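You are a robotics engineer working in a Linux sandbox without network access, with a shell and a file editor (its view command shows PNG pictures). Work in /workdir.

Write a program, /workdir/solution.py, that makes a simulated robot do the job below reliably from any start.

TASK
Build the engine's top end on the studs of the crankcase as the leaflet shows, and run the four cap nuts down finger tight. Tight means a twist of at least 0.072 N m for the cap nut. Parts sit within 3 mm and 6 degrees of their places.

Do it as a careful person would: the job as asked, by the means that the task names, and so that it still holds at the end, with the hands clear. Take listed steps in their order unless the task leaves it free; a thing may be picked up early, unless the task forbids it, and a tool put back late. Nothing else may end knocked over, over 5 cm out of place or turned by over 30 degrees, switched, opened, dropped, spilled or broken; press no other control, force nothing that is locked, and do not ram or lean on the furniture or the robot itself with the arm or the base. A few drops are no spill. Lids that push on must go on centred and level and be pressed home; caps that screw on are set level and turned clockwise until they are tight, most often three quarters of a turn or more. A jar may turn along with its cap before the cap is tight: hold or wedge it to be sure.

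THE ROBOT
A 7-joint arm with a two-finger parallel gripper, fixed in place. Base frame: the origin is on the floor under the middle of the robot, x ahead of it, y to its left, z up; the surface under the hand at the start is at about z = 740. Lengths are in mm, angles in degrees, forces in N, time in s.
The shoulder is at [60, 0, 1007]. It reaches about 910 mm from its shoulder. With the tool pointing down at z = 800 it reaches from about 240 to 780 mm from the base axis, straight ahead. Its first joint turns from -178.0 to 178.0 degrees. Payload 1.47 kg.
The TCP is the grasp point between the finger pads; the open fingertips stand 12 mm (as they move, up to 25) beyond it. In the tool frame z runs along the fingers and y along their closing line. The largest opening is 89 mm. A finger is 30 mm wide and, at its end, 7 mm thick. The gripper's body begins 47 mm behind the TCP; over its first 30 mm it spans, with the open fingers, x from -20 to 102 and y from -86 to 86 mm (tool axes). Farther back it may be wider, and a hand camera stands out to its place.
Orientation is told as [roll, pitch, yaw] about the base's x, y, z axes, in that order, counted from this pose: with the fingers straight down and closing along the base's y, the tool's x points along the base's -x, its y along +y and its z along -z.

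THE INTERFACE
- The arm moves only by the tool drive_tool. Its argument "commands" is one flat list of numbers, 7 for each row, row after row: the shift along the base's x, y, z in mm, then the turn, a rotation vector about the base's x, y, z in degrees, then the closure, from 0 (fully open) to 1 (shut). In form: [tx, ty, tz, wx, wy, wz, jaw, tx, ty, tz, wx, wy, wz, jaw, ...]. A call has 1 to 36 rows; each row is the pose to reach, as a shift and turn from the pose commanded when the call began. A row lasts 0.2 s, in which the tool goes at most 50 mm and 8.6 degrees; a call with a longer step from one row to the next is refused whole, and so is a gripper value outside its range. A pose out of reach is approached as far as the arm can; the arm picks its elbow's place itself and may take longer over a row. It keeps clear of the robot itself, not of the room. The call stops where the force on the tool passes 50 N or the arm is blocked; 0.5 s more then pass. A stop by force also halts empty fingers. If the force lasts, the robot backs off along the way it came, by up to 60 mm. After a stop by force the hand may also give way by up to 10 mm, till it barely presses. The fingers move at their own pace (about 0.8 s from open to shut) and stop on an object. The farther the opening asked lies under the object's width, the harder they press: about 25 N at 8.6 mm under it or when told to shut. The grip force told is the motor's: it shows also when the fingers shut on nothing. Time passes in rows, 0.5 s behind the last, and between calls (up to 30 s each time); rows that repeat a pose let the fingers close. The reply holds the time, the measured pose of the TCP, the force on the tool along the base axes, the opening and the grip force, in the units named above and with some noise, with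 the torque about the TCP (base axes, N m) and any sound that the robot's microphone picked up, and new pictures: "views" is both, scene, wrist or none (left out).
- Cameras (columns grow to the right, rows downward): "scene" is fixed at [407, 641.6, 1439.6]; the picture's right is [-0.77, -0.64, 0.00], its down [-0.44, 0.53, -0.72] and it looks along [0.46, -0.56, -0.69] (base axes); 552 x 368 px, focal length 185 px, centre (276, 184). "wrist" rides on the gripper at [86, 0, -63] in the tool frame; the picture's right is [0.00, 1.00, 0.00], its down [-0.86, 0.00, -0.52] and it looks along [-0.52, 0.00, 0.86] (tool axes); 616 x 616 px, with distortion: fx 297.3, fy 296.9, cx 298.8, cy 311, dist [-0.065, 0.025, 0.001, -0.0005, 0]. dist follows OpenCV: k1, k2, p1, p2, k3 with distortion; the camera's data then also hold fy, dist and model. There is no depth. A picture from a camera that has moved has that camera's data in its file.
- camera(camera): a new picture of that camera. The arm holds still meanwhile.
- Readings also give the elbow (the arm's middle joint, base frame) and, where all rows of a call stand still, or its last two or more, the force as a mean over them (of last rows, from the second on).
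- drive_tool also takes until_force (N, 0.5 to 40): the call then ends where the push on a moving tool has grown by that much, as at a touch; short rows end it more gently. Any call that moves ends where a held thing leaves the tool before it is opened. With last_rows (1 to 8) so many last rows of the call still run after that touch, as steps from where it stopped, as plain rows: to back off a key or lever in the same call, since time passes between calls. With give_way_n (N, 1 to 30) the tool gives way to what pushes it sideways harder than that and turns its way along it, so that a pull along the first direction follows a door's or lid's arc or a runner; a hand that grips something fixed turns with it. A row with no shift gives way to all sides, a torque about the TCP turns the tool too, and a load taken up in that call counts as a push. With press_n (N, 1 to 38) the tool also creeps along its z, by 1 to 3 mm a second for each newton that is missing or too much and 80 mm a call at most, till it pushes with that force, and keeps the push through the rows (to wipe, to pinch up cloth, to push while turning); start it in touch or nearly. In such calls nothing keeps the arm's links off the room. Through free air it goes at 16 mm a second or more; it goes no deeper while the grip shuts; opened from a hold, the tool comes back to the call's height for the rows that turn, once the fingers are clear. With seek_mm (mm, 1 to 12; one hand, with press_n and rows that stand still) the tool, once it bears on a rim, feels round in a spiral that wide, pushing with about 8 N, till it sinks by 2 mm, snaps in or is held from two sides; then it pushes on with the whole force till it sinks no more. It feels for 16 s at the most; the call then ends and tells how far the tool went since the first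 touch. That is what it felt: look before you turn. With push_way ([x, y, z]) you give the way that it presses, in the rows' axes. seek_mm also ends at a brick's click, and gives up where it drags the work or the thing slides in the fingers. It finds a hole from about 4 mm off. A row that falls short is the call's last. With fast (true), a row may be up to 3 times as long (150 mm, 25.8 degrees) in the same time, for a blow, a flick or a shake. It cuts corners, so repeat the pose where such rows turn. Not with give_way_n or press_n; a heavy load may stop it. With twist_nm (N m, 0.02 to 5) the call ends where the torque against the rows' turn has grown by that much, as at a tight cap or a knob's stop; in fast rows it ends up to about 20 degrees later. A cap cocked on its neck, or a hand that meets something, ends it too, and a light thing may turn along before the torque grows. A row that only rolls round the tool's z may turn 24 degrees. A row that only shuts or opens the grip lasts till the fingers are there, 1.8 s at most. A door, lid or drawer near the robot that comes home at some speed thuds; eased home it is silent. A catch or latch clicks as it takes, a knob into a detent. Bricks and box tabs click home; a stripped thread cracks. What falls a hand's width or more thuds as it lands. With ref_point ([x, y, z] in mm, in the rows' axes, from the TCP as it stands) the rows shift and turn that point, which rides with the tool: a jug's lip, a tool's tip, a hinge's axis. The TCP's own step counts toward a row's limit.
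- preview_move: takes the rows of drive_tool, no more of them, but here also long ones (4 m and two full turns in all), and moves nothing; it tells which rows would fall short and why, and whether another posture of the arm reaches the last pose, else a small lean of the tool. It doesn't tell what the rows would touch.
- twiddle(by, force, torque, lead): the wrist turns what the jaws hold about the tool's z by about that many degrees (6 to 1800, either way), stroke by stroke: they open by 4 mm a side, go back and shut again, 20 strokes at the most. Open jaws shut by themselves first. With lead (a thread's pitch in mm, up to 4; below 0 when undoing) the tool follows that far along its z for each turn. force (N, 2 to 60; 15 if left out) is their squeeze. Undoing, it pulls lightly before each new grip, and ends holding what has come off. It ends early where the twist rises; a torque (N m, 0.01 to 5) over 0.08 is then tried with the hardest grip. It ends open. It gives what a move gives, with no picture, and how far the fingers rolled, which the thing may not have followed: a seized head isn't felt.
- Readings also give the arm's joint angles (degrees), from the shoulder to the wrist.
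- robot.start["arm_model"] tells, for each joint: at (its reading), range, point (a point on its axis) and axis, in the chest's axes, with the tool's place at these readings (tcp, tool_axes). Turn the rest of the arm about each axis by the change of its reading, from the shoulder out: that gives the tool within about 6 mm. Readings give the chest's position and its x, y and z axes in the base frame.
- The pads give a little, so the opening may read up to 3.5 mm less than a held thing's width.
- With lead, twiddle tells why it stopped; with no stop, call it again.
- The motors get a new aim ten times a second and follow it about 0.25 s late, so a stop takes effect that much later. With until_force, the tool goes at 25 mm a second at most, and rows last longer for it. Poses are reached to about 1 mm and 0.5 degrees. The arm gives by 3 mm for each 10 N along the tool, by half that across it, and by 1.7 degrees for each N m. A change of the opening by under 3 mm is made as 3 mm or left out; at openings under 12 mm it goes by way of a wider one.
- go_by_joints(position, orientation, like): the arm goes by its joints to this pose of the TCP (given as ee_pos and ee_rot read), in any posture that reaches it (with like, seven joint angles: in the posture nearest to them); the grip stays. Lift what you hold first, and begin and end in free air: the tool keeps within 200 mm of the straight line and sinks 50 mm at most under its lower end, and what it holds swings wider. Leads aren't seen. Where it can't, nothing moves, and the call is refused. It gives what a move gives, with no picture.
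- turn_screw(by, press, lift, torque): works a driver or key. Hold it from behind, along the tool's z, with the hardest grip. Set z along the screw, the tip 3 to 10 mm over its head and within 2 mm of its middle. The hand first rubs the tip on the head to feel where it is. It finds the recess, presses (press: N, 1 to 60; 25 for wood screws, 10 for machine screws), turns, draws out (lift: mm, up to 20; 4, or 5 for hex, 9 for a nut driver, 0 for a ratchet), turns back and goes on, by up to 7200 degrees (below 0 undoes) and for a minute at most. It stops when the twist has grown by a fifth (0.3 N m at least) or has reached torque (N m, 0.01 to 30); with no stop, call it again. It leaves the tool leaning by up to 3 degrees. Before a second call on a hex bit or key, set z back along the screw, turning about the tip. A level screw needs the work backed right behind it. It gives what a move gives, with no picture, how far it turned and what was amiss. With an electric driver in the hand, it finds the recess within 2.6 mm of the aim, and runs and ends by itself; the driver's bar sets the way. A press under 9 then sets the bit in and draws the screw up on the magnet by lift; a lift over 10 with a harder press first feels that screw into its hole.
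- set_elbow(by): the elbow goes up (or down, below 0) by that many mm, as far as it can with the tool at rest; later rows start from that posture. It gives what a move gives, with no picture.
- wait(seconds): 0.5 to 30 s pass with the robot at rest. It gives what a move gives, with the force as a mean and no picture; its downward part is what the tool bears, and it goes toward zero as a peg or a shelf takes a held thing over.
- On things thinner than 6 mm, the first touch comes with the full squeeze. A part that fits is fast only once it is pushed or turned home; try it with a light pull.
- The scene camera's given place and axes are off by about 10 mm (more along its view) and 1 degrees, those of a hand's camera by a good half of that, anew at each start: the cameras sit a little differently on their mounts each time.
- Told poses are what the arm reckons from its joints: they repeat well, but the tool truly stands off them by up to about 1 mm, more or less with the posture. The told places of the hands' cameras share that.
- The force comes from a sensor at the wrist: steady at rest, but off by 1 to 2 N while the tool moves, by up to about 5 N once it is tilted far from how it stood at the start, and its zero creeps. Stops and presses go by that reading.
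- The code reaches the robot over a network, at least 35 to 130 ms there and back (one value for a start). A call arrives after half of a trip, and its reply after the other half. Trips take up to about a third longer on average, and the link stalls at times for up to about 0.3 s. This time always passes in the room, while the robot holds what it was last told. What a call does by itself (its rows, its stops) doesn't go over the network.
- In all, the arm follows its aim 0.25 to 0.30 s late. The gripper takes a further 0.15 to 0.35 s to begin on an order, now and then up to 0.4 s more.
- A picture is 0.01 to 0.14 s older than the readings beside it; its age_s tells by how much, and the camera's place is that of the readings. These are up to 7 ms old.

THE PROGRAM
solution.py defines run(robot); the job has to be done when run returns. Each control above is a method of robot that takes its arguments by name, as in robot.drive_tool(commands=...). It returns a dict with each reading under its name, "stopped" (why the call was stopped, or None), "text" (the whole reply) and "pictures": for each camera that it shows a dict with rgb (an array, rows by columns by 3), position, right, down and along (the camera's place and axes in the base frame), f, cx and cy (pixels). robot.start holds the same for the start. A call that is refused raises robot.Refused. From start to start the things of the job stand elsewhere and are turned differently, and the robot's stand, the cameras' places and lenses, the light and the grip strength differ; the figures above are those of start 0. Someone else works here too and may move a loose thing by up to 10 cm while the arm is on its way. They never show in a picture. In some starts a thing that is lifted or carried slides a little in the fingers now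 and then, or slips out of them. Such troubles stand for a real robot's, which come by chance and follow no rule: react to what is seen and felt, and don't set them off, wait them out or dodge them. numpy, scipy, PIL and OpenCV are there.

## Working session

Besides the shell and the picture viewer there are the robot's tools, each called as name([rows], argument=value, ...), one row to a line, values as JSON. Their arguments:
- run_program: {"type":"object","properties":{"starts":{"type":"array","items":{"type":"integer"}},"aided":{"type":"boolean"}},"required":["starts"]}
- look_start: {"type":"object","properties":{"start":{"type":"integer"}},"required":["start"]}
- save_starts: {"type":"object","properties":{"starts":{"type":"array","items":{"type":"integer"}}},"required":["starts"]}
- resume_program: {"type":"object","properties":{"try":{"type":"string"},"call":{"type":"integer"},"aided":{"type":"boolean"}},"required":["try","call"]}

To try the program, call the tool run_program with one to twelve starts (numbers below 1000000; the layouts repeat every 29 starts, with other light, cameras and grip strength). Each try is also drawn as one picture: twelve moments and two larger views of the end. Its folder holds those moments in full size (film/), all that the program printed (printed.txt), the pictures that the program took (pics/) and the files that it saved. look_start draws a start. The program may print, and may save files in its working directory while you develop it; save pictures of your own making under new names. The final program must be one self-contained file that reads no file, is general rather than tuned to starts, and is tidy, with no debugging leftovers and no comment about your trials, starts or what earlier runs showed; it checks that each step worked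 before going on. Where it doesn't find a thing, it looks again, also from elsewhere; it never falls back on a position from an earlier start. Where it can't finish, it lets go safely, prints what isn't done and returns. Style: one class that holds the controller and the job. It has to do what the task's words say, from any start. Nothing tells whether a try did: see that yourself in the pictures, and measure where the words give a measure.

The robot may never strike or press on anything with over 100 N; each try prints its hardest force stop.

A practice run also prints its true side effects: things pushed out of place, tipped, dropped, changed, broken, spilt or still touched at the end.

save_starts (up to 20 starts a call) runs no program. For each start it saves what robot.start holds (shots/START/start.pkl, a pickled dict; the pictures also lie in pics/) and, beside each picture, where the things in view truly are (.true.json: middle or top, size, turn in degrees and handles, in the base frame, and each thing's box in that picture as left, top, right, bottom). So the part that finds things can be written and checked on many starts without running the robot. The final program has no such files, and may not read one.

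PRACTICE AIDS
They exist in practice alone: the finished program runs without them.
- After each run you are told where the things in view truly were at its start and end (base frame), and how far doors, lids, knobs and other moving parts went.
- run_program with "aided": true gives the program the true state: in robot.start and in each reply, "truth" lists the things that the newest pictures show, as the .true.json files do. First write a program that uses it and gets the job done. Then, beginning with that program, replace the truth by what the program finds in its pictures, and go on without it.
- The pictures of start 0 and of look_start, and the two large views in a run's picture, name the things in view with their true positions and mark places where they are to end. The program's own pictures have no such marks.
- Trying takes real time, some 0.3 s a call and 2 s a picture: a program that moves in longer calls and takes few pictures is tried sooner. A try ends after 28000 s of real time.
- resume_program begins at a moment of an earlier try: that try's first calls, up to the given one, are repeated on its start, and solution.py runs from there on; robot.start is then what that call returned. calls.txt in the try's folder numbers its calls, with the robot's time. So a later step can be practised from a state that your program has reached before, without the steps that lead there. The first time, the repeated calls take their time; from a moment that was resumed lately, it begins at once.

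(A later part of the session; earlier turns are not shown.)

```bash
cd /workdir; cat src/55_travel.py src/57_looking.py; cat off.py; cat dev/log.py; cat dev/restore.py
```

```text
    # ------------------------------------------------------------------ getting about

    def ascent(self, tool, joints, height, spare=0.7):
        """Steps from a pose up toward a height over the bench, drawn sideways only as far as the reach demands."""
        way = [Record(tool=tool, joints=joints, drawn=False)]
        outward = unit((tool[:3, 3] - self.shoulder) * (1, 1, 0))
        while (last := way[-1]).tool[2, 3] < self.bench + height:
            for pull in (0, -6, -12, 8, -20, -30, 20):
                tool = shifted(last.tool, 25 * UP + pull * outward)
                if (joints := self.posture(tool, last.joints, spare)) is not None:
                    way.append(Record(tool=tool, joints=joints, drawn=last.drawn or pull != 0))
                    break
            else:
                break
        return way

    def crossing(self, start, end):
        """Steps from one posture to another, with all joints turning evenly."""
        errors = [step.tool @ inverse(self.forward(step.joints)[0]) for step in (start, end)]

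        def step_at(part):
            joints = start.joints + part * (end.joints - start.joints)
            return Record(tool=blend(*errors, part) @ self.forward(joints)[0], joints=joints)

        probes = [step_at(part).tool for part in np.linspace(0, 1, 9)]
        count = int(8 * np.max([np.divide(gap(a, b), (30, 7)) for a, b in zip(probes, probes[1:])])) + 1
        return [step_at(part) for part in np.linspace(0, 1, count + 1)]

    def skyline(self):
        """The chart to travel by: a part may have been put anywhere since it was last seen."""
        return [np.maximum(layer, self.bench + TALLEST) for layer in self.chart()]

    def clears(self, skyline, tool, joints, least=15):
        load = carry(self.held.grip, bulk(self.held.thing.part)) if self.held else None
        return self.leeway(skyline, tool, self.width, 3, joints, load) >= least

    def route(self, goal):
        """The legs of the lowest clear way to a pose: up, across and down."""
        skyline = self.skyline()
        ways = [self.ascent(self.aim, self.joints, CEILING, 0), self.ascent(goal, self.joints_for(goal), CEILING)]
        for height in np.arange(max(self.aim[2, 3], goal[2, 3]), max(way[-1].tool[2, 3] for way in ways) + 25, 25):
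            up, down = (way[:1 + sum(step.tool[2, 3] < height - 1 for step in way)] for way in ways)
            across = self.crossing(up[-1], down[-1])
            if all(self.clears(skyline, step.tool, step.joints) for step in across):
                return up, across, down[::-1]
        raise Mishap("there is no clear way for the arm")

    def travel(self, goal):
        for attempt in range(3):
            if attempt == 2 or self.joints[5] < 0:
                self.untangle()
            up, across, down = self.route(goal)
            if all(self.follow([step.tool for step in leg[1:]]) for leg in (up, across)):
                self.raise_elbow(down[0].joints)
                if self.joints[5] > 0 and self.follow([step.tool for step in down[1:]]):
                    return
            if self.reply["stopped"]:
                break
        self.unreached.append(goal)
        raise Mishap(f"the arm did not get where it was sent: {self.reply['stopped'] or 'it fell short'}")

    def untangle(self):
        """Goes high up and takes the arm's usual posture."""
        self.follow([step.tool for step in self.ascent(self.aim, self.joints, CEILING, 0)[1:]])
        side = np.clip(heading(self.aim[:3, 3] - self.shoulder), -100, 100)
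        goal = pose(self.shoulder * (1, 1, 0) + 450 * bearing(side) + (self.bench + CEILING) * UP, attitude(side))
        if self.clears(self.skyline(), shifted(self.aim, -50 * UP), self.joints):
            self.swing(goal, self.joints_for(goal))

    def raise_elbow(self, joints):
        """Brings the arm back to the planned posture, if its elbow has strayed on the way."""
        stray = self.forward(joints)[1][3] - self.forward(self.joints)[1][3]
        if np.linalg.norm(stray) < 30:
            return
        skyline = self.skyline()
        way = self.crossing(Record(tool=self.aim, joints=self.joints), Record(tool=self.aim, joints=joints))
        free = all(self.clears(skyline, step.tool, step.joints, 0)
                   and np.linalg.norm((step.tool[:3, 3] - self.shoulder)[:2]) > 200 for step in way)
        if not (free and self.swing(self.aim, joints)) and stray[2] > 10:
            with contextlib.suppress(Mishap):
                self.call("set_elbow", by=float(stray[2]))

    def rise(self):
        """Goes up till the hand and its load are clear of everything."""
        fingers = carry(self.aim, hand_points(round(self.width))[0])
        if min(self.drum_gap(fingers + lift * UP) for lift in (10, 20, 30)) < 2:
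            self.glide(self.aim @ pose(-SLANT_IN * UP), 5, until_force=20)
        skyline, path = self.skyline(), []
        for step in self.ascent(self.aim, self.joints, CEILING, 0):
            path.append(step.tool)
            if self.clears(skyline, step.tool, step.joints):
                break
        return len(path) < 2 or self.glide(path[1], 8) and self.follow(path[2:])

    def approach(self, goal):
        """Travels to the first clear place over a pose; returns the steps down from there."""
        skyline, path = self.skyline(), []
        for step in self.ascent(goal, self.joints_for(goal), CEILING):
            path.append(step.tool)
            if len(path) > 1 and self.clears(skyline, step.tool, step.joints):
                break
        self.travel(path[-1])
        return path[-2::-1]

    def lower_by_steps(self, path):
        """Goes down, feeling for anything in the way."""
        if not self.follow(path, until_force=7):
            raise Mishap("something is in the hand's way down")
        self.settle(self.aim)

    def close_in(self, goal):
        """The last, slow step down; returns how far the tool stayed off."""
        if self.glide(goal, 5, until_force=6):
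            self.settle(goal)
        return gap(self.tool, goal)[0]

    # ------------------------------------------------------------------ looking about

    def look(self, point, distance=215.0, slant=28.0, side=None, unlike=()):
        """A picture of a point: from about that far, that slant and that side, as reach and room allow."""
        skyline, relief, options = self.skyline(), self.relief(), []
        side, spots = heading(self.aim[:3, 0]) if side is None else side, point + ring(0, 0, 4.5, -4)[::3, :3]
        for turn, tilt, farther in itertools.product(range(-180, 180, 30), range(-30, 51, 10), (0, 45, 100)):
            direction = np.sin(np.radians(tilt)) * bearing(side + turn) + np.cos(np.radians(tilt)) * UP
            cost = abs(abs(tilt) - slant) / 10 + abs(tilt - CAMERA_PITCH) / 40 + farther / 40 + abs(turn) / 100
            cost += 10 * any(angle_between(direction, view.eye[:3, 3] - point) < 35 for view in unlike)
            eye = point + (distance + farther) * direction
            cost += 7 * (1 - self.in_sight(relief, eye, spots).mean())
            options.append((cost, eye, side + turn, tilt))
        for _, *stand in sorted(options, key=first):
            tool = self.camera_pose(*stand)
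            joints = None if self.barred(tool) else self.posture(tool)
            if joints is not None and not self.strain(joints) and self.clears(skyline, tool, joints):
                self.travel(tool)
                return self.snap()
        raise Mishap("there is no place to look from")

    def look_round(self, part, frame, count):
        """Pairs of pictures of a part from different sides; pictures are taken as they are needed."""
        point = np.r_[self.middle(part, frame)[:2], carry(frame, bulk(part))[:, 2].max()]
        views = [self.look(point)]
        for _ in range(count):
            views.append(self.look(point, unlike=views))
            yield from ([view, views[-1]] for view in views[-2:-4:-1])

    def find_stand(self):
        """Looks round for the red plate under the crankcase; its place becomes the middle of the work area."""
        self.overviews.append(self.snap())
        foot, ahead = self.shoulder * (1, 1, 0), heading(self.tool[:3, 3] - self.shoulder)
        for turns in ((-35, 0, 35), (75, -75), (-115, 115)):
            for turn in turns:
                goal = self.camera_pose(foot + 450 * bearing(ahead + turn) + (self.bench + 490) * UP, ahead + turn + 25, 8)
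                if (joints := self.solve(goal)) is not None and self.swing(goal, joints):
                    self.overviews.append(self.snap())
            self.balance_colours(self.overviews)
            score, self.area = self.spot_plate(self.overviews)
            if score > 200:
                self.to_cells = shifted(inverse(self.area), (*AREA, self.bench))
                return
        raise Mishap("the crankcase is not in sight")

    def spot_plate(self, views):
        """The score of the best match for the plate's red border, and the engine's frame on the bench by it."""
        grid = self.lattice(flat(*self.shoulder[:2], self.bench + 8), 800, 800, 4)
        red, count = 0.0, 1e-3
        for view in views:
            shades, seen = self.rectify(view, grid)
            tint = tint_of(shades)
            red, count = red + (seen & (tint[..., 0] > 0.8) & (tint[..., 1] < 0.35)), count + seen
        red, matches = np.minimum(1, 2 * red / count).astype(np.float32), []
        for yaw in range(0, 180, 3):
            local = np.abs(self.lattice(flat(0, 0, 0, -yaw), 140, 140, 4))
            outside = np.maximum(local[..., 0] - 93, local[..., 1] - 72)
            score = cv2.filter2D(red, -1, np.float32(np.abs(outside + 11) < 11) - (np.abs(outside - 15.5) < 9.5))
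            matches.append((score.max(), grid.reshape(-1, 3)[score.argmax()], yaw))
        score, centre, yaw = max(matches, key=first)
        yaw += 180 * (bearing(yaw + 90) @ (centre - self.shoulder) < 0)
        return score, flat(*centre[:2], self.bench, yaw) @ pose((5, 0, 0))

    def scan(self):
        """Pictures of the whole work area, from other places each time."""
        shift, views = 45 * (self.scans > 0) * bearing(137 * self.scans), []
        for index, (x, y) in enumerate([(-255, -130), (-255, 130), (-85, 130), (-85, -130),
                                        (85, -130), (85, 130), (255, 130), (255, -130)]):
            point = carry(self.area, shift + (x, y, 0))
            side = heading(point - self.shoulder) + 70 * (-1) ** (index + self.scans + 1)
            views.append(self.look(point, 385, 8, side))
        self.scans += 1
        return views

    def scan_engine(self):
        """Pictures of the crankcase and what stands close round it, from four sides."""
        middle = carry(self.area, (0, 0, DECK + 100))
        return [self.look(middle, side=heading(middle - self.shoulder) + turn) for turn in (-135, -45, 45, 135)]

    def survey(self):
        """Finds the crankcase, trues the camera, and finds all the parts."""
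        self.find_stand()
        beyond = np.arange(-AREA[1], AREA[1] + 1.0)[:, None] + np.zeros(2 * AREA[0] + 1) - 190
        self.ground = np.float32(self.bench + np.clip(beyond / np.tan(np.radians(LEAFLET_LEAN)), 0, LEAFLET_HEIGHT))
        case = Record(part=CRANKCASE, pose=shifted(self.area, DECK * UP))
        self.things = [case]
        views = self.scan()
        self.balance_colours(views)
        close = self.scan_engine()
        self.overviews += views + close
        if self.calibrate(self.overviews) < 200:
            raise Mishap("the pictures have too little in common to true the camera")
        guess = shifted(self.spot_plate(views + close)[1], DECK * UP)
        case.pose, share = self.fit_part(close, CRANKCASE, guess, (6, 6, 1, 0.1, 0.1, 3), (12, 8, 5, 3, 2))
        if share < 0.4:
            raise Mishap("the crankcase's deck is not made out")
        self.engine = flat(*case.pose[:2, 3], self.bench + DECK, heading(case.pose[:3, 0]))
        self.drums = Record(part=DRUMS, pose=self.engine)
        self.things.append(self.drums)
        self.take_stock(views + close)
        return True

    def take_stock(self, views):
        """Forgets where the loose things were, and finds them in the pictures."""
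        self.things = [thing for thing in self.things if self.on_engine(thing)]
        zone = Record(frame=self.area, half=SEARCHED)
        for part in (BLOCK, RACK, *CASTINGS, *GASKETS, CAMSHAFT, NUT, DOWEL):
            count = (4 if part in (NUT, DOWEL) else 1) - sum(thing.part is part for thing in self.things)
            if count:
                self.things += self.detect(views, part, zone, count)
        self.chart_clutter(self.overviews + views)

    def on_engine(self, thing):
        return thing.pose[2, 3] > self.bench + DECK - 15

    def locate(self, thing):
        """Measures a thing from close by, and once more if it turns up off the place that was looked at."""
        part = thing.part
        for _ in range(3):
            middle = self.middle(part, thing.pose)
            zone = Record(frame=flat(*middle[:2], self.bench), half=[np.abs(bulk(part)).max() + 25] * 2)
            finds = (self.detect(views, part, zone, anew=thing) for views in self.look_round(part, thing.pose, 2))
            if not (found := next(filter(None, finds), None)):
                break
            thing.pose = found[0].pose
            if np.linalg.norm(self.middle(part, thing.pose) - middle) < 15:
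                return
        self.doubtful.append(middle)
        raise Mishap(f"the {part.name} is not where it was seen")

    def confirm(self, thing):
        """A last look from between the fingers, unless the thing was found at this place again after such a look."""
        relief, middle = self.relief([thing]), self.middle(thing.part, thing.pose)
        if any(np.linalg.norm(middle - place) < 4 for place in self.questioned):
            return
        if views := self.showing([self.snap()], middle - 5 * UP, relief):
            seen = self.weigh(views, thing.part, thing.pose, relief)
            aside = np.cross(self.middle(thing.part, seen.pose) - middle, unit(middle - views[0].eye[:3, 3]))
            if seen.score < 0.5 * thing.part.least or np.linalg.norm(aside) > 4.5:
                self.questioned.append(middle)
                raise Mishap(f"the {thing.part.name} may have been moved")

    def examine(self, part, seat):
        """The pose of a part that is on its seat or has stuck over it; None if the pictures show none."""
        for views in self.look_round(part, seat, 4):
            score, frame = self.find_fitted(views, part, seat)
            if score > part.least:
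                return frame
        return None

    def sits(self, thing, seat):
        off = self.middle(thing.part, thing.pose) - self.middle(thing.part, seat)
        errors = np.hypot(*off[:2]), abs(off[2]), angle_between(thing.pose[:3, 2], seat[:3, 2])
        return np.all(np.less(errors, (4, 3.5, 6) if thing.part is CAMSHAFT else (3, 2.3, 4.5)))
import pickle,glob,sys,time,importlib
from lib import *
import lib
def _setarea(s,k,v):
    object.__setattr__(s,k,v)
    if k=='area' and v is not None: object.__setattr__(s,'to_cells',shifted(inverse(v),(*AREA,740.)))
TopEndBuilder.__setattr__=_setarea
def mkview(b,rgb,**k):
    v=b.develop(b.expose(rgb,**k)); v.rgb=rgb; return v
np.set_printoptions(precision=2,suppress=True,linewidth=200)
from mont import mont
def load(n):
    f=sorted(glob.glob('/workdir/runs/*_start%d/survey.pk'%n))[-1]
    D=pickle.load(open(f,'rb'))
    class R: start=D['start']; Refused=RuntimeError
    b=TopEndBuilder(R); b.mount=D['mount']; b.told_axes=D['told_axes']; b.V=D['V']; b.TR=D['TR']; b.E=D['E']; b.m0=D['m0']
    b.V=[mkview(b,v.rgb,lens=v.lens,dist=v.dist,told=v.told,tool=v.tool,width=v.width) for v in b.V]
    b.balance_colours(b.V[4:])
    return b
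def have(): return sorted({int(f.split('start')[1].split('/')[0]) for f in glob.glob('/workdir/runs/*/survey.pk')})
def save(name,rgb): cv2.imwrite('/workdir/v/'+name+'.png',np.ascontiguousarray(rgb[:,:,::-1]))
def tile(ims,cols):
    ims=list(ims)
    h=max(i.shape[0] for i in ims); w=max(i.shape[1] for i in ims)
    ims=[np.pad(i,((0,h-i.shape[0]),(0,w-i.shape[1]),(0,0))) for i in ims]
    while len(ims)%cols: ims.append(np.zeros_like(ims[0]))
    return np.vstack([np.hstack(ims[k:k+cols]) for k in range(0,len(ims),cols)])
def oldview(b,f):
    D=pickle.load(open(f,'rb')); p=D['pic']
    told=Rotation.from_matrix(np.array([p['right'],p['down'],p['along']]).T).as_matrix()
    tool=pose(D['ee_pos'],Rotation.from_euler('xyz',D['ee_rot'],degrees=True).as_matrix()@TOOL_DOWN)
    lens=np.array([[p['f'],0,p['cx']],[0,p['fy'],p['cy']],[0,0,1]])
    return b.develop(Record(rgb=np.ascontiguousarray(p['rgb']),lens=lens,dist=np.array(p['dist'],float),told=pose(tool[:3,3],told),tool=tool,width=D['width']))
def rect(b,v,F,hx,hy,step=.2,grid=10):
    P=b.lattice(F,hx,hy,step); im=b.sample(v.rgb,b.project(v,P),cv2.INTER_CUBIC).copy()
    if grid:
        for x in np.arange(-(hx//grid)*grid,hx,grid):
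            for y in np.arange(-(hy//grid)*grid,hy,grid): cv2.circle(im,(int(round((x+hx)/step)),int(round((y+hy)/step))),2 if x or y else 4,(0,255,255),-1)
    return im[::-1]
def draw(b,v,P,im=None,col=(255,0,255),sc=1):
    im=cv2.resize(v.rgb,None,fx=sc,fy=sc,interpolation=cv2.INTER_CUBIC) if im is None else im
    for p in b.project(v,P):
        cv2.circle(im,tuple(np.round(((p+.5)*sc-.5)*16).astype(int).tolist()),12,col,-1,cv2.LINE_AA,4)
    return im
NAMES={'base gasket':(BASE_GASKET,12.4),'fire ring gasket':(FIRE_GASKET,12.4),'cover gasket':(COVER_GASKET,12.4),'new cylinder barrel':(BARREL,7.9),'new cylinder head':(HEAD,7.9),'finned cam cover':(COVER,12.4)}
def truepose(t):
    return flat(*t['centre'][:2],t['foot_top_z'][1],t['yaw'])@pose((NAMES[t['name']][1],0,0))
class Plot:
    def __init__(s,x0,x1,y0,y1,w=500,h=400,g=.2):
        s.r=(x0,x1,y0,y1); s.im=np.full((h,w,3),255,np.uint8); s.w,s.h=w,h
        for x in np.arange(np.ceil(x0/g)*g,x1,g): a=s.p(x,y0); cv2.line(s.im,(a[0],0),(a[0],h),(220,)*3); cv2.putText(s.im,'%.1f'%x,(a[0],h-3),0,.35,(0,0,0))
        for y in np.arange(np.ceil(y0/g)*g,y1,g): a=s.p(x0,y); cv2.line(s.im,(0,a[1]),(w,a[1]),(220,)*3); cv2.putText(s.im,'%.1f'%y,(0,a[1]),0,.35,(0,0,0))
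    def p(s,x,y): x0,x1,y0,y1=s.r; return int((x-x0)/(x1-x0)*s.w),int((y1-y)/(y1-y0)*s.h)
    def dots(s,X,Y,c):
        for x,y in zip(X,Y): cv2.circle(s.im,s.p(x,y),1,c,-1)
PARTS={'base gasket':BASE_GASKET,'fire ring gasket':FIRE_GASKET,'cover gasket':COVER_GASKET,'new cylinder barrel':BARREL,'new cylinder head':HEAD,'finned cam cover':COVER,'hollow dowel':DOWEL,'cap nut':NUT,'new camshaft':CAMSHAFT,'dowel block':BLOCK,'gasket rest':RACK}
def truecentre(b,t):
    if t.part.profile is not None: return b.middle(t.part,t.pose)
    off={BARREL.name:7.9,HEAD.name:7.9,BLOCK.name:0,RACK.name:0}.get(t.part.name,12.4)
    return carry(t.pose,(-off,0,-t.part.height/2))
def compare(b,t,TR):
    c=truecentre(b,t); T=[q for q in TR if PARTS.get(q['name']) is t.part]
    if not T: return None,None
    q=min(T,key=lambda q:np.linalg.norm(q['centre']-c)); return c-q['centre'],q
BY={p.name:p for p in list(PARTS.values())+[CRANKCASE,DRUMS]}
def run(name):
    d=sorted(glob.glob('/workdir/runs/%s'%name))[-1]
    D=pickle.load(open(d+'/meta.pk','rb'))
    class R: start=D['start']; Refused=RuntimeError
    b=TopEndBuilder(R); b.mount,b.told_axes,b.area,b.engine=D['mount'],D['told_axes'],D['area'],D['engine']; b.M=D['meta']; b.dir=d
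    for m,f in zip(b.M,sorted(glob.glob(d+'/pics/*_wrist.png'),key=lambda f:int(f.split('/')[-1].split('_')[0]))[1:]): m['file']=f
    b.ground,b.bench_top=pickle.load(open(d+'/ground.pk','rb'))
    b.balance_colours([getview(b,m) for m in b.M[:12]])
    return b
def getview(b,m):
    f=m['file']
    v=mkview(b,np.ascontiguousarray(cv2.imread(f)[:,:,::-1]),lens=m['lens'],dist=m['dist'],told=m['told'],tool=m['tool'],width=m['width']); v.n=m['n']; return v
def state(b,m):
    b.things=[Record(part=BY[k],pose=p,relaid=0) for k,p,_ in m['things']]; b.built=[t for t,(_,_,x) in zip(b.things,m['things']) if x]
    b.built=[t for t in b.built if t.part is not CRANKCASE]
    if not any(t.part is DRUMS for t in b.things): b.things.append(Record(part=DRUMS,pose=b.engine))
    b.drums=[t for t in b.things if t.part is DRUMS][0]
    b.tool=b.aim=m['tool']; b.joints=m['joints']; b.width=m['width']
def crop(b,v,P,half=40,size=300):
    c=b.project(v,np.asarray(P,float)); st=v.lens[0,0]/carry(inverse(v.eye),P)[2]*2*half/size
    px=c+st*(np.moveaxis(np.mgrid[:size,:size][::-1],0,-1)-size/2)
    im=b.sample(v.rgb,px,cv2.INTER_CUBIC).copy()
    def dots(Q,col=(255,0,255)):
        for p in (b.project(v,Q)-c)/st+size/2: cv2.circle(im,tuple(np.round(p*16).astype(int).tolist()),10,col,-1,cv2.LINE_AA,4)
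    return im,dots


import pickle, time, traceback, json, os, sys
T0=time.time()
LOG=open("log.txt","w")
_print=print
np.set_printoptions(precision=1,suppress=True,linewidth=200)
def print(*a): _print(*a,file=LOG,flush=True)
class Spy:
    def __init__(s,robot): s.r=robot; s.start=robot.start; s.Refused=robot.Refused; s.n=0; s.calls=open('moves.txt','w')
    def __getattr__(s,name):
        f=getattr(s.r,name)
        def g(**k):
            s.n+=1; r=f(**k); o={a:b for a,b in k.items() if a!='commands'}
            _print(s.n,name,len(k.get('commands',[]))//7,o,'t',r.get('t'),r.get('ee_pos'),r.get('ee_rot'),'F',r.get('mean force',r.get('wrist_force')),'w',r.get('gripper_width'),r.get('gripper_force'),'q',r.get('joint angles'),file=s.calls,flush=True)
            snd=[(a,b) for a,b in r.items() if 'sound' in a and b]
            if r.get('stopped') or snd or 'seek_mm' in k or name=='twiddle':
                extra={a:b for a,b in r.items() if a not in ('t','ee_pos','ee_rot','wrist_force','ft_torque','gripper_width','gripper_force','joint angles','elbow','text','pictures','truth','stopped','mean force') and not a.startswith('chest')}
                print('      #%d %s z%.1f F%s w%.1f'%(s.n,name[:5],r['ee_pos'][2],r['wrist_force'],r['gripper_width']),str(r.get('stopped'))[:150],extra or '')
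                _print(r['text'],file=s.calls,flush=True)
            return r
        return g
TRUE={BASE_GASKET:('base gasket',12.4),FIRE_GASKET:('fire ring gasket',12.4),COVER_GASKET:('cover gasket',12.4),BARREL:('new cylinder barrel',7.9),HEAD:('new cylinder head',7.9),COVER:('finned cam cover',12.4),DOWEL:('hollow dowel',0),NUT:('cap nut',0),CAMSHAFT:('new camshaft',0),BLOCK:('dowel block',0),RACK:('gasket rest',0)}
class Dev(TopEndBuilder):
    tag=''
    def __init__(s,robot):
        s.meta=[]; s.truth=[]
        super().__init__(Spy(robot))
    def say(s,*a): print('%4.0f'%s.reply['t'],*a)
    def snap(s):
        v=super().snap(); s.truth=s.reply.get('truth') or []; v.n=s.robot.n
        s.meta.append(dict(n=s.robot.n,tag=s.tag,told=v.told,tool=v.tool,width=v.width,lens=v.lens,dist=v.dist,truth=s.truth,joints=s.joints,
             held=s.held and (s.held.thing.part.name,s.held.grip),things=[(t.part.name,t.pose,t in s.built) for t in s.things],info=getattr(s,'info',None)))
        s.dump(); return v
    def dump(s):
        pickle.dump(dict(meta=s.meta,mount=s.mount,told_axes=s.told_axes,area=s.area,engine=s.engine,start={k:v for k,v in s.robot.start.items() if k!='pictures'}),open('meta.pk','wb'))
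    def err(s,part,F):
        if part not in TRUE: return ''
        name,off=TRUE[part]; c=s.middle(part,F) if part.profile is not None else carry(F,(-off,0,-part.height/2))
        T=[t for t in s.truth if t['name']==name]
        if not T: return ''
        t=min(T,key=lambda t:np.linalg.norm(c-t['centre']))
        return 'true-est %s tilt %s/%.0f'%(s.engine[:3,:3].T@(t['centre']-c),t.get('tilt'),angle_between(F[:3,2],UP))+(' yaw %.1f'%wrap(t['yaw']-heading(F[:3,0] if part.profile is None else F[:3,2])) if part not in(DOWEL,NUT) else '')
    def where(s,t): return '%s %s r%.0f'%(t.part.name,np.round(carry(inverse(s.area),t.pose[:3,3])).astype(int).tolist(),np.linalg.norm((t.pose[:3,3]-s.shoulder)[:2]))
    def survey(s):
        s.tag='survey'; super().survey(); s.say('engine',s.engine[:3,3],round(heading(s.engine[:3,0]),2)); return True
    def calibrate(s,V):
        n=super().calibrate(V); s.say('cal',n); return n
    def take_stock(s,V):
        super().take_stock(V); s.say('stock',' '.join('%s%.2f'%(t.part.name[0]+t.part.name[-1],t.score) for t in s.things if t not in s.built and hasattr(t,'score')))
        pickle.dump((s.ground,s.bench_top),open('ground.pk','wb'))
    def scan(s):
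        s.tag='scan'; return super().scan()
    def locate(s,t):
        s.tag='locate'; s.info=(t.part.name,t.pose); old=t.pose; super().locate(t); s.say('  locate',s.where(t),'moved %.1f'%gap(old,t.pose)[0],s.err(t.part,t.pose))
    def take(s,t,g):
        s.tag='confirm'; s.info=(t.part.name,t.pose)
        s.say('  take',t.part.name,'lean %.0f roll %.0f open %.0f cost %.1f'%(-np.degrees(np.arcsin(g.tool[2,0])),np.degrees(np.arcsin(g.tool[2,1])),g.opening,g.cost),'seat' if g.seats else 'PARK','TUCKED' if abs(g.start[2,3]-g.tool[2,3]-25)>.01 else '')
        super().take(t,g); s.say('  held w%.1f'%s.width)
    def weigh(s,V,p,g,r):
        t=super().weigh(V,p,g,r)
        if s.tag=='confirm': s.say('  confirm %.2f'%t.score,s.middle(p,t.pose)-s.middle(p,g),s.err(p,g))
        return t
    def find_fitted(s,V,p,seat):
        sc,F=super().find_fitted(V,p,seat); s.say('  fitted %.2f'%sc,s.engine[:3,:3].T@(s.middle(p,F)-s.middle(p,seat)),'tilt %.1f'%angle_between(F[:3,2],seat[:3,2])); return sc,F
    def dragging(s,t):
        T,d=super().dragging(t); s.say('  DRAG',s.where(t),d,T[2,:2]); return T,d
    def shut_in(s,t):
        r=super().shut_in(t)
        if r: s.say('shut in',s.where(t))
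        return r
    def swing(s,g,q):
        r=super().swing(g,q)
        if not r: s.say('  swing refused')
        return r
    def inspect(s):
        s.tag='inspect'; g=s.held.grip; p=s.held.thing.part
        if p.profile is not None and s.width<40: s.snap()
        super().inspect(); h=s.held.grip
        s.say('  inspect',h[:3,3]-g[:3,3],turn_of(h@inverse(g)),s.err(p,s.tool@h))
    def lower(s,e,h):
        super().lower(e,h); s.say('  lowered to %+.1f'%(s.tool[2,3]-h),s.force)
    def put_down(s):
        t=s.held.thing; super().put_down(); s.say('  parked',s.where(t))
    def examine(s,p,seat):
        s.tag='sits'; s.info=(p.name,seat); r=super().examine(p,seat); s.say('  examined',None if r is None else s.sits(Record(part=p,pose=r),seat),s.err(p,seat)); return r
    def rub(s,rows,press,*a,**k):
        p=carry(inverse(s.engine),s.tool[:3,3]); super().rub(rows,press,*a,**k); s.say('  rubbed',p,'->',carry(inverse(s.engine),s.tool[:3,3]),s.force)
    def roll_out(s,t,T,pinch,stroke):
        s.say('  ROLL',carry(inverse(s.engine),t.pose[:3,3]),carry(inverse(s.engine),T[:3,3]),np.linalg.norm(stroke).round(1)); super().roll_out(t,T,pinch,stroke)
    def shake_down(s,t,seat):
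        s.say('  SHAKE'); super().shake_down(t,seat)
    def pressing(s,t,seat):
        T=super().pressing(t,seat); s.say('  pressing z %.1f lean %.0f'%(T[2,3],-np.degrees(np.arcsin(T[2,0])))); return T
    def run_down(s,h):
        super().run_down(h); s.say('  tight at %+.1f'%(s.tool[2,3]-h))
    def recheck_nuts(s):
        s.say('== recheck #%d'%s.robot.n); super().recheck_nuts()
    def install(s,p,seat):
        s.say('==',p.name,'#%d'%s.robot.n,'real %.0f'%(time.time()-T0)); super().install(p,seat)
def run(robot):
    t0=time.time(); cv2.setNumThreads(1)
    try: Dev(robot).work()
    except Exception: print(traceback.format_exc())
    print('real',round(time.time()-t0),'cpu',round(time.process_time()),'MB',__import__('resource').getrusage(0).ru_maxrss//1024)

def restore(b,name,n):
    D=pickle.load(open('/workdir/runs/%s/meta.pk'%name,'rb')); b.mount,b.told_axes,b.area,b.engine=D['mount'],D['told_axes'],D['area'],D['engine']
    b.arm=TopEndBuilder(Record(start=D['start'])).arm; b.shoulder=b.arm.points[0]
    b.to_cells=shifted(inverse(b.area),(*AREA,740.))
    b.ground,b.bench_top=pickle.load(open('/workdir/runs/%s/ground.pk'%name,'rb')); BY={p.name:p for p in list(TRUE)+[CRANKCASE,DRUMS]}
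    m=[m for m in D['meta'] if m['n']<=n][-1]; b.things=[Record(part=BY[k],pose=p,relaid=0) for k,p,_ in m['things']]; b.built=[t for t,(_,_,x) in zip(b.things,m['things']) if x and t.part is not CRANKCASE]
    if not any(t.part is DRUMS for t in b.things): b.things.append(Record(part=DRUMS,pose=b.engine))
    b.drums=[t for t in b.things if t.part is DRUMS][0]
    pickle.dump((b.ground,b.bench_top),open('ground.pk','wb')); b.jaw=max(0,1-b.width/FULL_OPEN); b.scans=1; b.snap(); b.balance_colours([b.expose(cv2.imread(f)[:,:,::-1]) for f in sorted(__import__('glob').glob('/workdir/runs/%s/pics/*_wrist.png'%name))[4:12]])
def which(robot,runs):
    import glob
    for f in sorted(glob.glob('/workdir/runs/%s_start*/meta.pk'%runs)):
        if np.allclose(pickle.load(open(f,'rb'))['start']['ee_pos'],robot.start['ee_pos'],atol=.5): return f.split('/')[-2]
```

```bash
cd /workdir; cat src/60_grasps.py
```

```text
    # ------------------------------------------------------------------ ways to take a thing

    @staticmethod
    def pinch(point, rotation, on_pad, opening, hold, cost, squeeze=0.0, roll=0.0, skew=0.0):
        """A grasp that puts a spot of the pads, given as (x, distance from the tips), at a point.

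        A part that is taken with the hand rolled or skewed comes square to the pads as they shut.
        The hand may stay higher by `spare`, and the pads will still cover the point.
        """
        x, depth = on_pad
        askew = spin(skew * UP) @ rotation @ spin((roll, 0, 0))
        down = -askew[2]
        spare = min((depth - 1) / down[2], (13 - x * np.sign(down[0])) / (abs(down[0]) + 1e-6))
        spot = pose((-x, 0, depth + hold / 2 * abs(down[1]) - tip_reach(hold)))
        return Record(tool=pose(point, askew) @ spot, square=pose(point, rotation) @ spot, spare=max(spare, 0.0),
                      opening=opening, hold=hold, widths=(hold, min(hold + 9, FULL_OPEN)), squeeze=squeeze, cost=cost,
                      exact=not (roll or skew))

    def grasps(self, thing):
        """All the ways to take a thing, with what speaks against each as its cost."""
        if thing.part.tint:
            return self.gasket_grasps(thing)
        if thing.part in CASTINGS:
            return itertools.chain(self.casting_grasps(thing), self.boss_grasps(thing) if thing.part is COVER else ())
        if thing.part is CAMSHAFT:
            return self.camshaft_grasps(thing)
        if lying(thing.pose):
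            return self.lying_grasps(thing)
        if abs(thing.pose[2, 2]) < 0.9:
            return ()
        return itertools.chain(self.standing_grasps(thing), self.corner_grasps(thing) if self.tucked(thing) else ())

    def tucked(self, thing):
        """Whether a small thing is in one of the corners under the crankcase's round ends."""
        return thing.part in (DOWEL, NUT) and bool(self.drum_gap(carry(thing.pose, bulk(thing.part))) < 28)

    def gasket_grasps(self, thing):
        """Grasps across the whole gasket, or across a strip of its rim; the pads' lower corners hold it."""
        frame, (end, flank) = thing.pose, STRIPS[thing.part]
        strips = ((0, 38.3, end, 10, 3), (90, 37.1, flank, 10, 14), (270, 37.1, flank, 10, 14), (180, 63.1, 7.4, 6, 18))
        for side, lean, depth in itertools.product((0, 180), (0, 20, 35, 39, -20, -35, -45, -52), (4.5, 2.5)):
            on_pad, cost = (15 * np.sign(lean), 0), abs(lean) / 30 + 6 * (4.5 - depth)
            usual = round(bearing(side)[0] * 27 * np.sign(lean)) or -5
            for x in sorted({usual, -27, -13, 0, 13, 27}):
                yield self.pinch(carry(frame, (x, 0, -depth)), frame[:3, :3] @ attitude(side, lean), on_pad, 84, 74,
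                                 cost + 10 * (x != usual), 71)
            for way, rim, strip, play, extra in strips if lean else ():
                yield self.pinch(carry(frame, (rim - strip / 2) * bearing(way) - (depth + 0.5) * UP),
                                 frame[:3, :3] @ attitude(side + way + 90, lean), on_pad, strip + play, strip,
                                 cost + extra, strip - 4)

    def casting_grasps(self, thing):
        """Grasps of the cover's body, or of a side wall of the barrel or the head."""
        part, frame = thing.part, thing.pose
        x, y, opening, hold = {BARREL: (0, 33, 37, 26), HEAD: (-6, 32.3, 38, 27), COVER: (-2, 0, 58, 44)}[part]
        leans = (0, 10, -10, 20, -20) + (30, -30, 38, -40) * (part is COVER or bool(self.on_engine(thing)))
        for side, wall, lean, roll in itertools.product((0, 180), (1, -1), leans, (0, 8, 15) + (22,) * (part is COVER)):
            depth = 17 - 15 * np.sin(np.radians(abs(lean))) - hold / 2 * np.sin(np.radians(roll))
            key = np.clip(depth / 2, 3, 7)
            if y or roll or wall > 0:
                yield self.pinch(carry(frame, (x, wall * y, -key)), frame[:3, :3] @ attitude(side, lean),
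                                 (lean / 6, max(depth - key, 2) + abs(lean) / 10), opening, hold,
                                 side / 360 + abs(lean) / 7 + roll / 2.5, roll=roll * wall * (1 if side else -1))

    def boss_grasps(self, thing):
        """Grasps of one of the cover's bosses, from outside."""
        for (x, y), way, lean, roll in itertools.product(STUDS, (1, -1), (0, 15, 28), (0, 10, -10)):
            corner = carry(thing.pose, (x, 23.5 * np.sign(y), 30 * np.sin(np.radians(lean)) - 21 if lean else -15))
            yield self.pinch(corner, thing.pose[:3, :3] @ attitude(90 * way * np.sign(y), way * lean), (-15 * way, 0),
                             27, 16, 7 + x / 28 + lean / 7 + abs(roll) / 2.5, roll=roll)

    def camshaft_grasps(self, thing):
        """Grasps end to end, by the lobes, or by the inner bearing."""
        axis = thing.pose[:3, 2]
        level = spin((0, 0, heading(axis))) @ spin((0, angle_between(axis, UP) - 90, 0))
        for side, lean in itertools.product((0, 180), (0, 15, -15, 30, -30, -45)):
            for x, roll in itertools.product((0, 8, -8), (0, 6, -6)):
                yield self.pinch(carry(thing.pose, (0, 0, -1)), level @ attitude(side + 90, lean), (x, 3), FULL_OPEN, 80,
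                                 abs(lean) / 10 + abs(x) / 6 + abs(roll) / 3, roll=roll)
            for (along, hold, cost), roll in itertools.product(((9, 21, 4), (-9, 26, 6)), range(-30, 31, 10)):
                for opening in (hold + 10, hold + 6):
                    yield self.pinch(carry(thing.pose, (0, 0, along)), level @ attitude(side, lean, roll), (0, 6), opening,
                                     hold, cost + side / 360 + abs(lean) / 10 + abs(roll) / 7 + (hold + 10 - opening) / 3)

    def standing_grasps(self, thing):
        """Grasps of a dowel or nut that stands on either end."""
        part, upright = thing.part, thing.pose[2, 2] > 0
        foot = carry(thing.pose, (0, 0, 0 if upright else part.height))
        key, reach, hold = (11.5, 8, 10) if part is DOWEL else (7.5, 4, 13) if upright else (14, 5, 15.5)
        for side, lean, x, roll, play in itertools.product(range(0, 360, 15), (0, 12, -12, 24, -24, 30, -30, 36, -40, -50, -60),
                                                           (0, 6, -6, 11, -11), (0, 12, -12, 24, -24), (13, 7)):
            if x * lean > -150 and (play < 10 or not roll):
                yield self.pinch(foot + key * UP, attitude(side, lean), (x, reach * np.cos(np.radians(lean))),
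                                 hold + play + abs(roll) / 6, hold,
                                 abs(lean) / 20 + abs(x) / 15 + abs(roll) / 5 + (13 - play) / 4, roll=roll)

    def corner_grasps(self, thing):
        """Grasps of a standing dowel or nut with no more than a corner of the pads past its axis."""
        part, upright = thing.part, thing.pose[2, 2] > 0
        foot = carry(thing.pose, (0, 0, 0 if upright else part.height))
        key, hold = (11.5, 10) if part is DOWEL else (6.5, 13) if upright else (12, 15.5)
        corner = heading(self.engine[:3, :2] @ np.sign(carry(inverse(self.engine), foot)[:2]))
        for side, end, lean, roll, past, play in itertools.product(corner + np.arange(-44, 45, 4), (1, -1), range(0, 25, 4),
                                                                   range(-10, 11, 5), (3, 5), (6, 4)):
            grasp = self.pinch(foot + key * UP - past * bearing(side), attitude(side + 90 - 90 * end, end * lean),
                               (-15 * end, 0), hold + play + round(abs(roll) / 10), hold,
                               14 - 1.5 * past - play / 2 + abs(roll) / 4, roll=roll)
            grasp.spare, grasp.exact = 2.5, False
            yield grasp

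    def lying_grasps(self, thing):
        """Grasps of a dowel or nut on its side: across its axis, or end to end."""
        part, radius = thing.part, thing.part.profile[0, 1]
        middle, axis = self.middle(part, thing.pose), heading(thing.pose[:3, 2])
        cloud = carry(thing.pose, bulk(part))
        for turn, skew in itertools.product((0, 180, 90, 270), (0, 15, -15, 30, -30, 45, -45)):
            hold = part.height if turn % 180 else 2 * radius
            point = middle if turn % 180 or part is DOWEL else carry(thing.pose, (0, 0, 2))
            closing = bearing(axis + turn + skew + 90)
            spread = (cloud - point) @ closing
            point = point + closing * (spread.min() + spread.max()) / 2
            for lean, x, roll, play in itertools.product((0, 15, -15, 25, -25, 35, -35, -45, -55), (0, 6, -6, 11, -11),
                                                         (0, 10, -10), (12, 6)):
                if x * lean > -150 and (play < 10 or not roll):
                    yield self.pinch(point, attitude(axis + turn, lean), (x, min(4.0, radius - 1.5)), np.ptp(spread) + play,
                                     hold, abs(lean) / 40 + abs(x) / 15 + abs(roll) / 4 + abs(skew) / 10 + (12 - play) / 4
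                                     + turn % 180 / 90, roll=roll, skew=skew)

    def snatches(self, thing):
        """Grasps through the middle of a dowel or nut from any side, however it rests; it may turn as the pads shut."""
        middle = self.middle(thing.part, thing.pose)
        cloud, hold = carry(thing.pose, bulk(thing.part)) - middle, 12 if thing.part is DOWEL else 14
        for side, lean, roll in itertools.product(range(0, 360, 5), (0, 12, -12, 24, -24, 35, -35, -45, -55),
                                                  (0, 12, -12, 24, -24)):
            rotation = attitude(side, lean, roll)
            spread = cloud @ rotation[:, 1]
            point = middle + rotation[:, 1] * (spread.min() + spread.max()) / 2
            for x, play in itertools.product(range(-12, 13, 2), (10, 4)):
                if x * lean > -150 and (play < 10 or not roll):
                    grasp = self.pinch(point, rotation, (x, 4), round(np.ptp(spread) + play), hold,
                                       abs(lean) / 30 + abs(x) / 10 + abs(roll) / 5 + (np.ptp(spread) - play) / 3)
                    grasp.exact = False
                    yield grasp

    # ------------------------------------------------------------------ choosing a grasp

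    def play(self, chart, tool, widths, level):
        """The hand's leeway while its fingers go from one opening to another."""
        return min(self.leeway(chart, tool, width, level) for width in widths)

    def room(self, chart, tool, widths):
        """The highest level of margins that the hand keeps at a pose that is free."""
        return next((level - 1 for level in (1, 2, 3) if self.play(chart, tool, widths, level) < 0), 3)

    def reachable(self, chart, tool, width, load=None):
        """Whether the arm can come straight down to a pose, and get there from above the studs."""
        joints = self.posture(tool)
        if joints is None or self.barred(tool) or self.leeway(chart, tool, width, 0, joints) < 0:
            return False
        way = self.ascent(tool, joints, CRUISE)
        return len(way) > 1 and not way[1].drawn and way[-1].tool[2, 3] >= self.bench + CRUISE and all(
            self.leeway(chart, step.tool, width, 1, step.joints, load) >= 0 for step in way if step.drawn)

    def fit_in(self, chart, thing, grasp, tucked):
        """Raises a grasp clear of what is under it, and adds to its cost; False if there is no room for it.

        The hand comes to a thing from above, or along its fingers if the thing is tucked under an overhang.
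        """
        widths = grasp.opening, grasp.hold
        lift = max(0.0, 0.5 - self.play(chart, grasp.tool, widths, 0))
        if lift > grasp.spare + 0.5:
            return False
        grasp.tool = shifted(grasp.tool, lift * UP)
        grasp.start = grasp.tool @ pose(-SLANT_IN * UP) if tucked else shifted(grasp.tool, 25 * UP)
        grasp.grip = inverse(shifted(grasp.square, lift * UP)) @ thing.pose
        if thing.part is DOWEL and grasp.grip[2, 2] > 0:
            grasp.grip = grasp.grip @ pose(DOWEL.height * UP, TOOL_DOWN)
        room = self.room(chart, grasp.tool, widths)
        for fineness in (1, 3) if tucked else ():
            clearance = min(self.case_gap(grasp.tool, width, fineness) for width in widths)
            if clearance < 0.4:
                return False
            grasp.cost += 2 * max(2 - clearance, 0)
        grasp.cost += 3 * lift / (grasp.spare + 1) + CRAMPED[room]
        grasp.cost += 4 * sum(np.all(np.less(gap(grasp.tool, tool), (12, 25))) for tool in self.failed)
        return True

    def choose(self, thing, seat, without=()):
        """The best grasp, or None. Its plan leads onto the seat or, if that is better, to a free place on the bench."""
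        best = self.best_of(self.grasps(thing), thing, seat, without)
        if best is None and thing.part in (DOWEL, NUT):
            return self.best_of(self.snatches(thing), thing, seat, without)
        return best

    def best_of(self, grasps, thing, seat, without):
        part, chart, sites = thing.part, self.chart([thing, *without]), self.sites(thing)
        tucked = self.tucked(thing)
        under = self.close_chart([thing, self.drums, *without]) if tucked else chart
        queue = sorted((grasp.cost, rank, grasp, False) for rank, grasp in enumerate(grasps))
        plans, best, tried, floor = {}, None, 0, DETOUR * (1 + thing.relaid) * (seat is None)
        while queue and not (best and (queue[0][0] + floor >= best.cost or tried > 25)):
            _, rank, grasp, fitted = heapq.heappop(queue)
            if not fitted:
                if self.fit_in(under, thing, grasp, tucked):
                    heapq.heappush(queue, (grasp.cost, rank, grasp, True))
                continue
            if (joints := self.posture(grasp.tool)) is None:
                continue
            direct = grasp.exact or part not in (DOWEL, NUT)
            key = (direct, *np.round(grasp.grip[:3, 2:] * (30, 0.7)).flat) if part in (DOWEL, NUT) else rank
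            if key not in plans:
                plans[key] = self.plan(chart, thing, seat if direct else None, sites, grasp.grip, grasp.widths)
                tried += best is not None
            if plan := plans[key]:
                grasp.cost, grasp.seats = grasp.cost + self.strain(joints) + plan.cost, plan.seats
                stages = [(under, grasp.tool)] + [(chart, grasp.start)] * tucked
                if (not best or grasp.cost < best.cost) and all(
                        self.reachable(*stage, grasp.opening, carry(grasp.grip, bulk(part))) for stage in stages):
                    best = grasp
        return best

    def plan(self, chart, thing, seat, sites, grip, widths):
        """What is best done with a thing in this grip, or None; each setting down makes the next one dearer."""
        seating = None if seat is None else self.seating(chart, thing.part, seat, grip, widths)
        detour = DETOUR * (1 + thing.relaid)
        if seating and seating.cost < detour:
            return seating
        parking = self.parking(chart, thing.part, sites, grip, widths)
        if parking:
            parking.cost += detour
        return min(filter(None, (seating, parking)), key=lambda plan: plan.cost, default=None)

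    def seating(self, chart, part, seat, grip, widths):
        """The best way to bring a held part down onto its seat: the part's pose there, and how far it must fall."""
        entry, least, best = self.entry_height(part, seat), DOWEL_FALL * (part is DOWEL), None
        if part is NUT and (angle_between(grip[:3, 2], -UP) > 4 or np.hypot(*grip[:2, 3]) > 2.5):
            return None
        for turn in range(0, 360, 15) if part in (DOWEL, NUT) else (0,):
            target = seat @ flat(0, 0, 0, turn)
            above = shifted(target, entry * UP) @ inverse(grip)
            falls = [max(least, entry - self.play(chart, above, widths, level)) for level in (0, 1)]
            cost = (falls[0] - least) / (4 if part.tint else 12) + min(falls[1] - falls[0], 20) / 30
            if falls[0] > entry - 6 or best and cost >= best.cost:
                continue
            low = shifted(target, falls[0] * UP) @ inverse(grip)
            joints = self.posture(shifted(above, HOVER * UP))
            if joints is not None and (lower := self.posture(low, joints)) is not None:
                cost += abs(joints[6]) / 200 + self.strain(joints) / 2
                if (not best or cost < best.cost) and self.leeway(chart, low, widths[1], 0, lower) > -0.1:
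                    best = Record(seats=True, target=target, fall=falls[0], entry=entry, cost=cost)
        return best

    def entry_height(self, part, seat):
        """How far over its seat a part is when it meets the studs' tips."""
        return self.engine[2, 3] + STUD_TIP - carry(seat, bulk(part))[:, 2].min()

    def sites(self, thing):
        """A few free, level places to set a thing down; for a gasket, the free places on the rack."""
        part, relief = thing.part, self.relief([thing])
        if part.tint:
            places = [rack.pose @ flat(0, y, part.height, yaw) @ pose((12.4, 0, 0))
                      for rack in self.things if rack.part is RACK for y in (-112, 0, 112) for yaw in (0, 180)]
            return [place for place in places if gap(place, thing.pose)[0] > 50
                    and self.lookup(relief, carry(place, bulk(part))).max() < place[2, 3] - part.height + 0.3]
        grid = self.lattice(self.area, *AREA, 4)
        heights = cv2.dilate(relief, disc(2))[::4, ::4] - self.bench
        radius = (np.hypot(*np.ptp(bulk(part), axis=0)[:2]) / 2 if part in CASTINGS else part.height) / 4
        level = heights - cv2.erode(heights, disc(0.6 * radius + 4)) < 1
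        free = cv2.dilate(heights, disc(radius + (0 if part in CASTINGS else 5))) < heights + 1
        edge = cv2.distanceTransform(self.bench_top[::4, ::4], cv2.DIST_L2, 5) * 4
        inside = (edge > 4 * radius + 24) & np.all(np.abs(self.cells(grid) - AREA) < SEARCHED - 4 * radius - 20, -1)
        reach = np.linalg.norm((grid - self.shoulder)[..., :2], axis=-1)
        room = cv2.distanceTransform(np.uint8(heights < 30), cv2.DIST_L2, 5) * 4
        merit = 8 + (np.minimum(room, 130) + np.minimum(edge, 110) - np.maximum(np.abs(reach - 480) - 80, 0)) / 40
        merit += np.minimum(cv2.distanceTransform(np.uint8(level & free), cv2.DIST_L2, 5), 5) / 5
        merit -= np.linalg.norm(grid - thing.pose[:3, 3], axis=-1) / 400
        merit *= level & free & inside & (heights < 14) & (np.abs(reach - 490) < 190)
        return [pose(grid[top] + heights[top] * UP) for top in peaks(merit, 15, 1)[:4]]

    def parking(self, chart, part, sites, grip, widths):
        """The best way to set a held part down: the tool's pose, and the part's pose once it has come to rest."""
        axis, options = TOOL_DOWN @ grip[:3, 2], []
        hinge = unit(np.cross(axis, UP) + (0, 1e-6, 0))
        for rank, site in enumerate(sites):
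            if part.tint:
                options.append((np.linalg.norm(site[:3, 3] - self.shoulder) / 200 - 2, site @ inverse(grip)))
                continue
            for (tilt, cost), side in itertools.product(RESTS.get(part, {0: 0}).items(), range(0, 360, 45)):
                tool = pose(rotation=spin(side * UP) @ spin(hinge * (angle_between(axis, UP) - tilt)) @ TOOL_DOWN)
                cloud = carry(tool @ grip, bulk(part))
                tool = shifted(tool, site[:3, 3] - np.r_[cloud[:, :2].mean(0), cloud[:, 2].min()])
                options.append((cost + rank / 3, tool))
        ranked = []
        for cost, tool in options:
            drop = max(0.3, -self.play(chart, tool, widths, 1))
            if drop < (20 if part in (DOWEL, NUT) else 5):
                cost += drop / 8 + 3 * sum(gap(tool, old)[0] < 30 for old in self.failed)
                ranked.append((cost, shifted(tool, drop * UP), drop))
        for cost, tool, drop in sorted(ranked, key=first):
            if self.reachable(chart, tool, widths[1], carry(grip, bulk(part))) \
                    and (part.tint or not self.strain(self.solve(tool))):
                return Record(seats=False, tool=tool, rest=shifted(tool @ grip, -drop * UP), cost=cost)
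        return None
```

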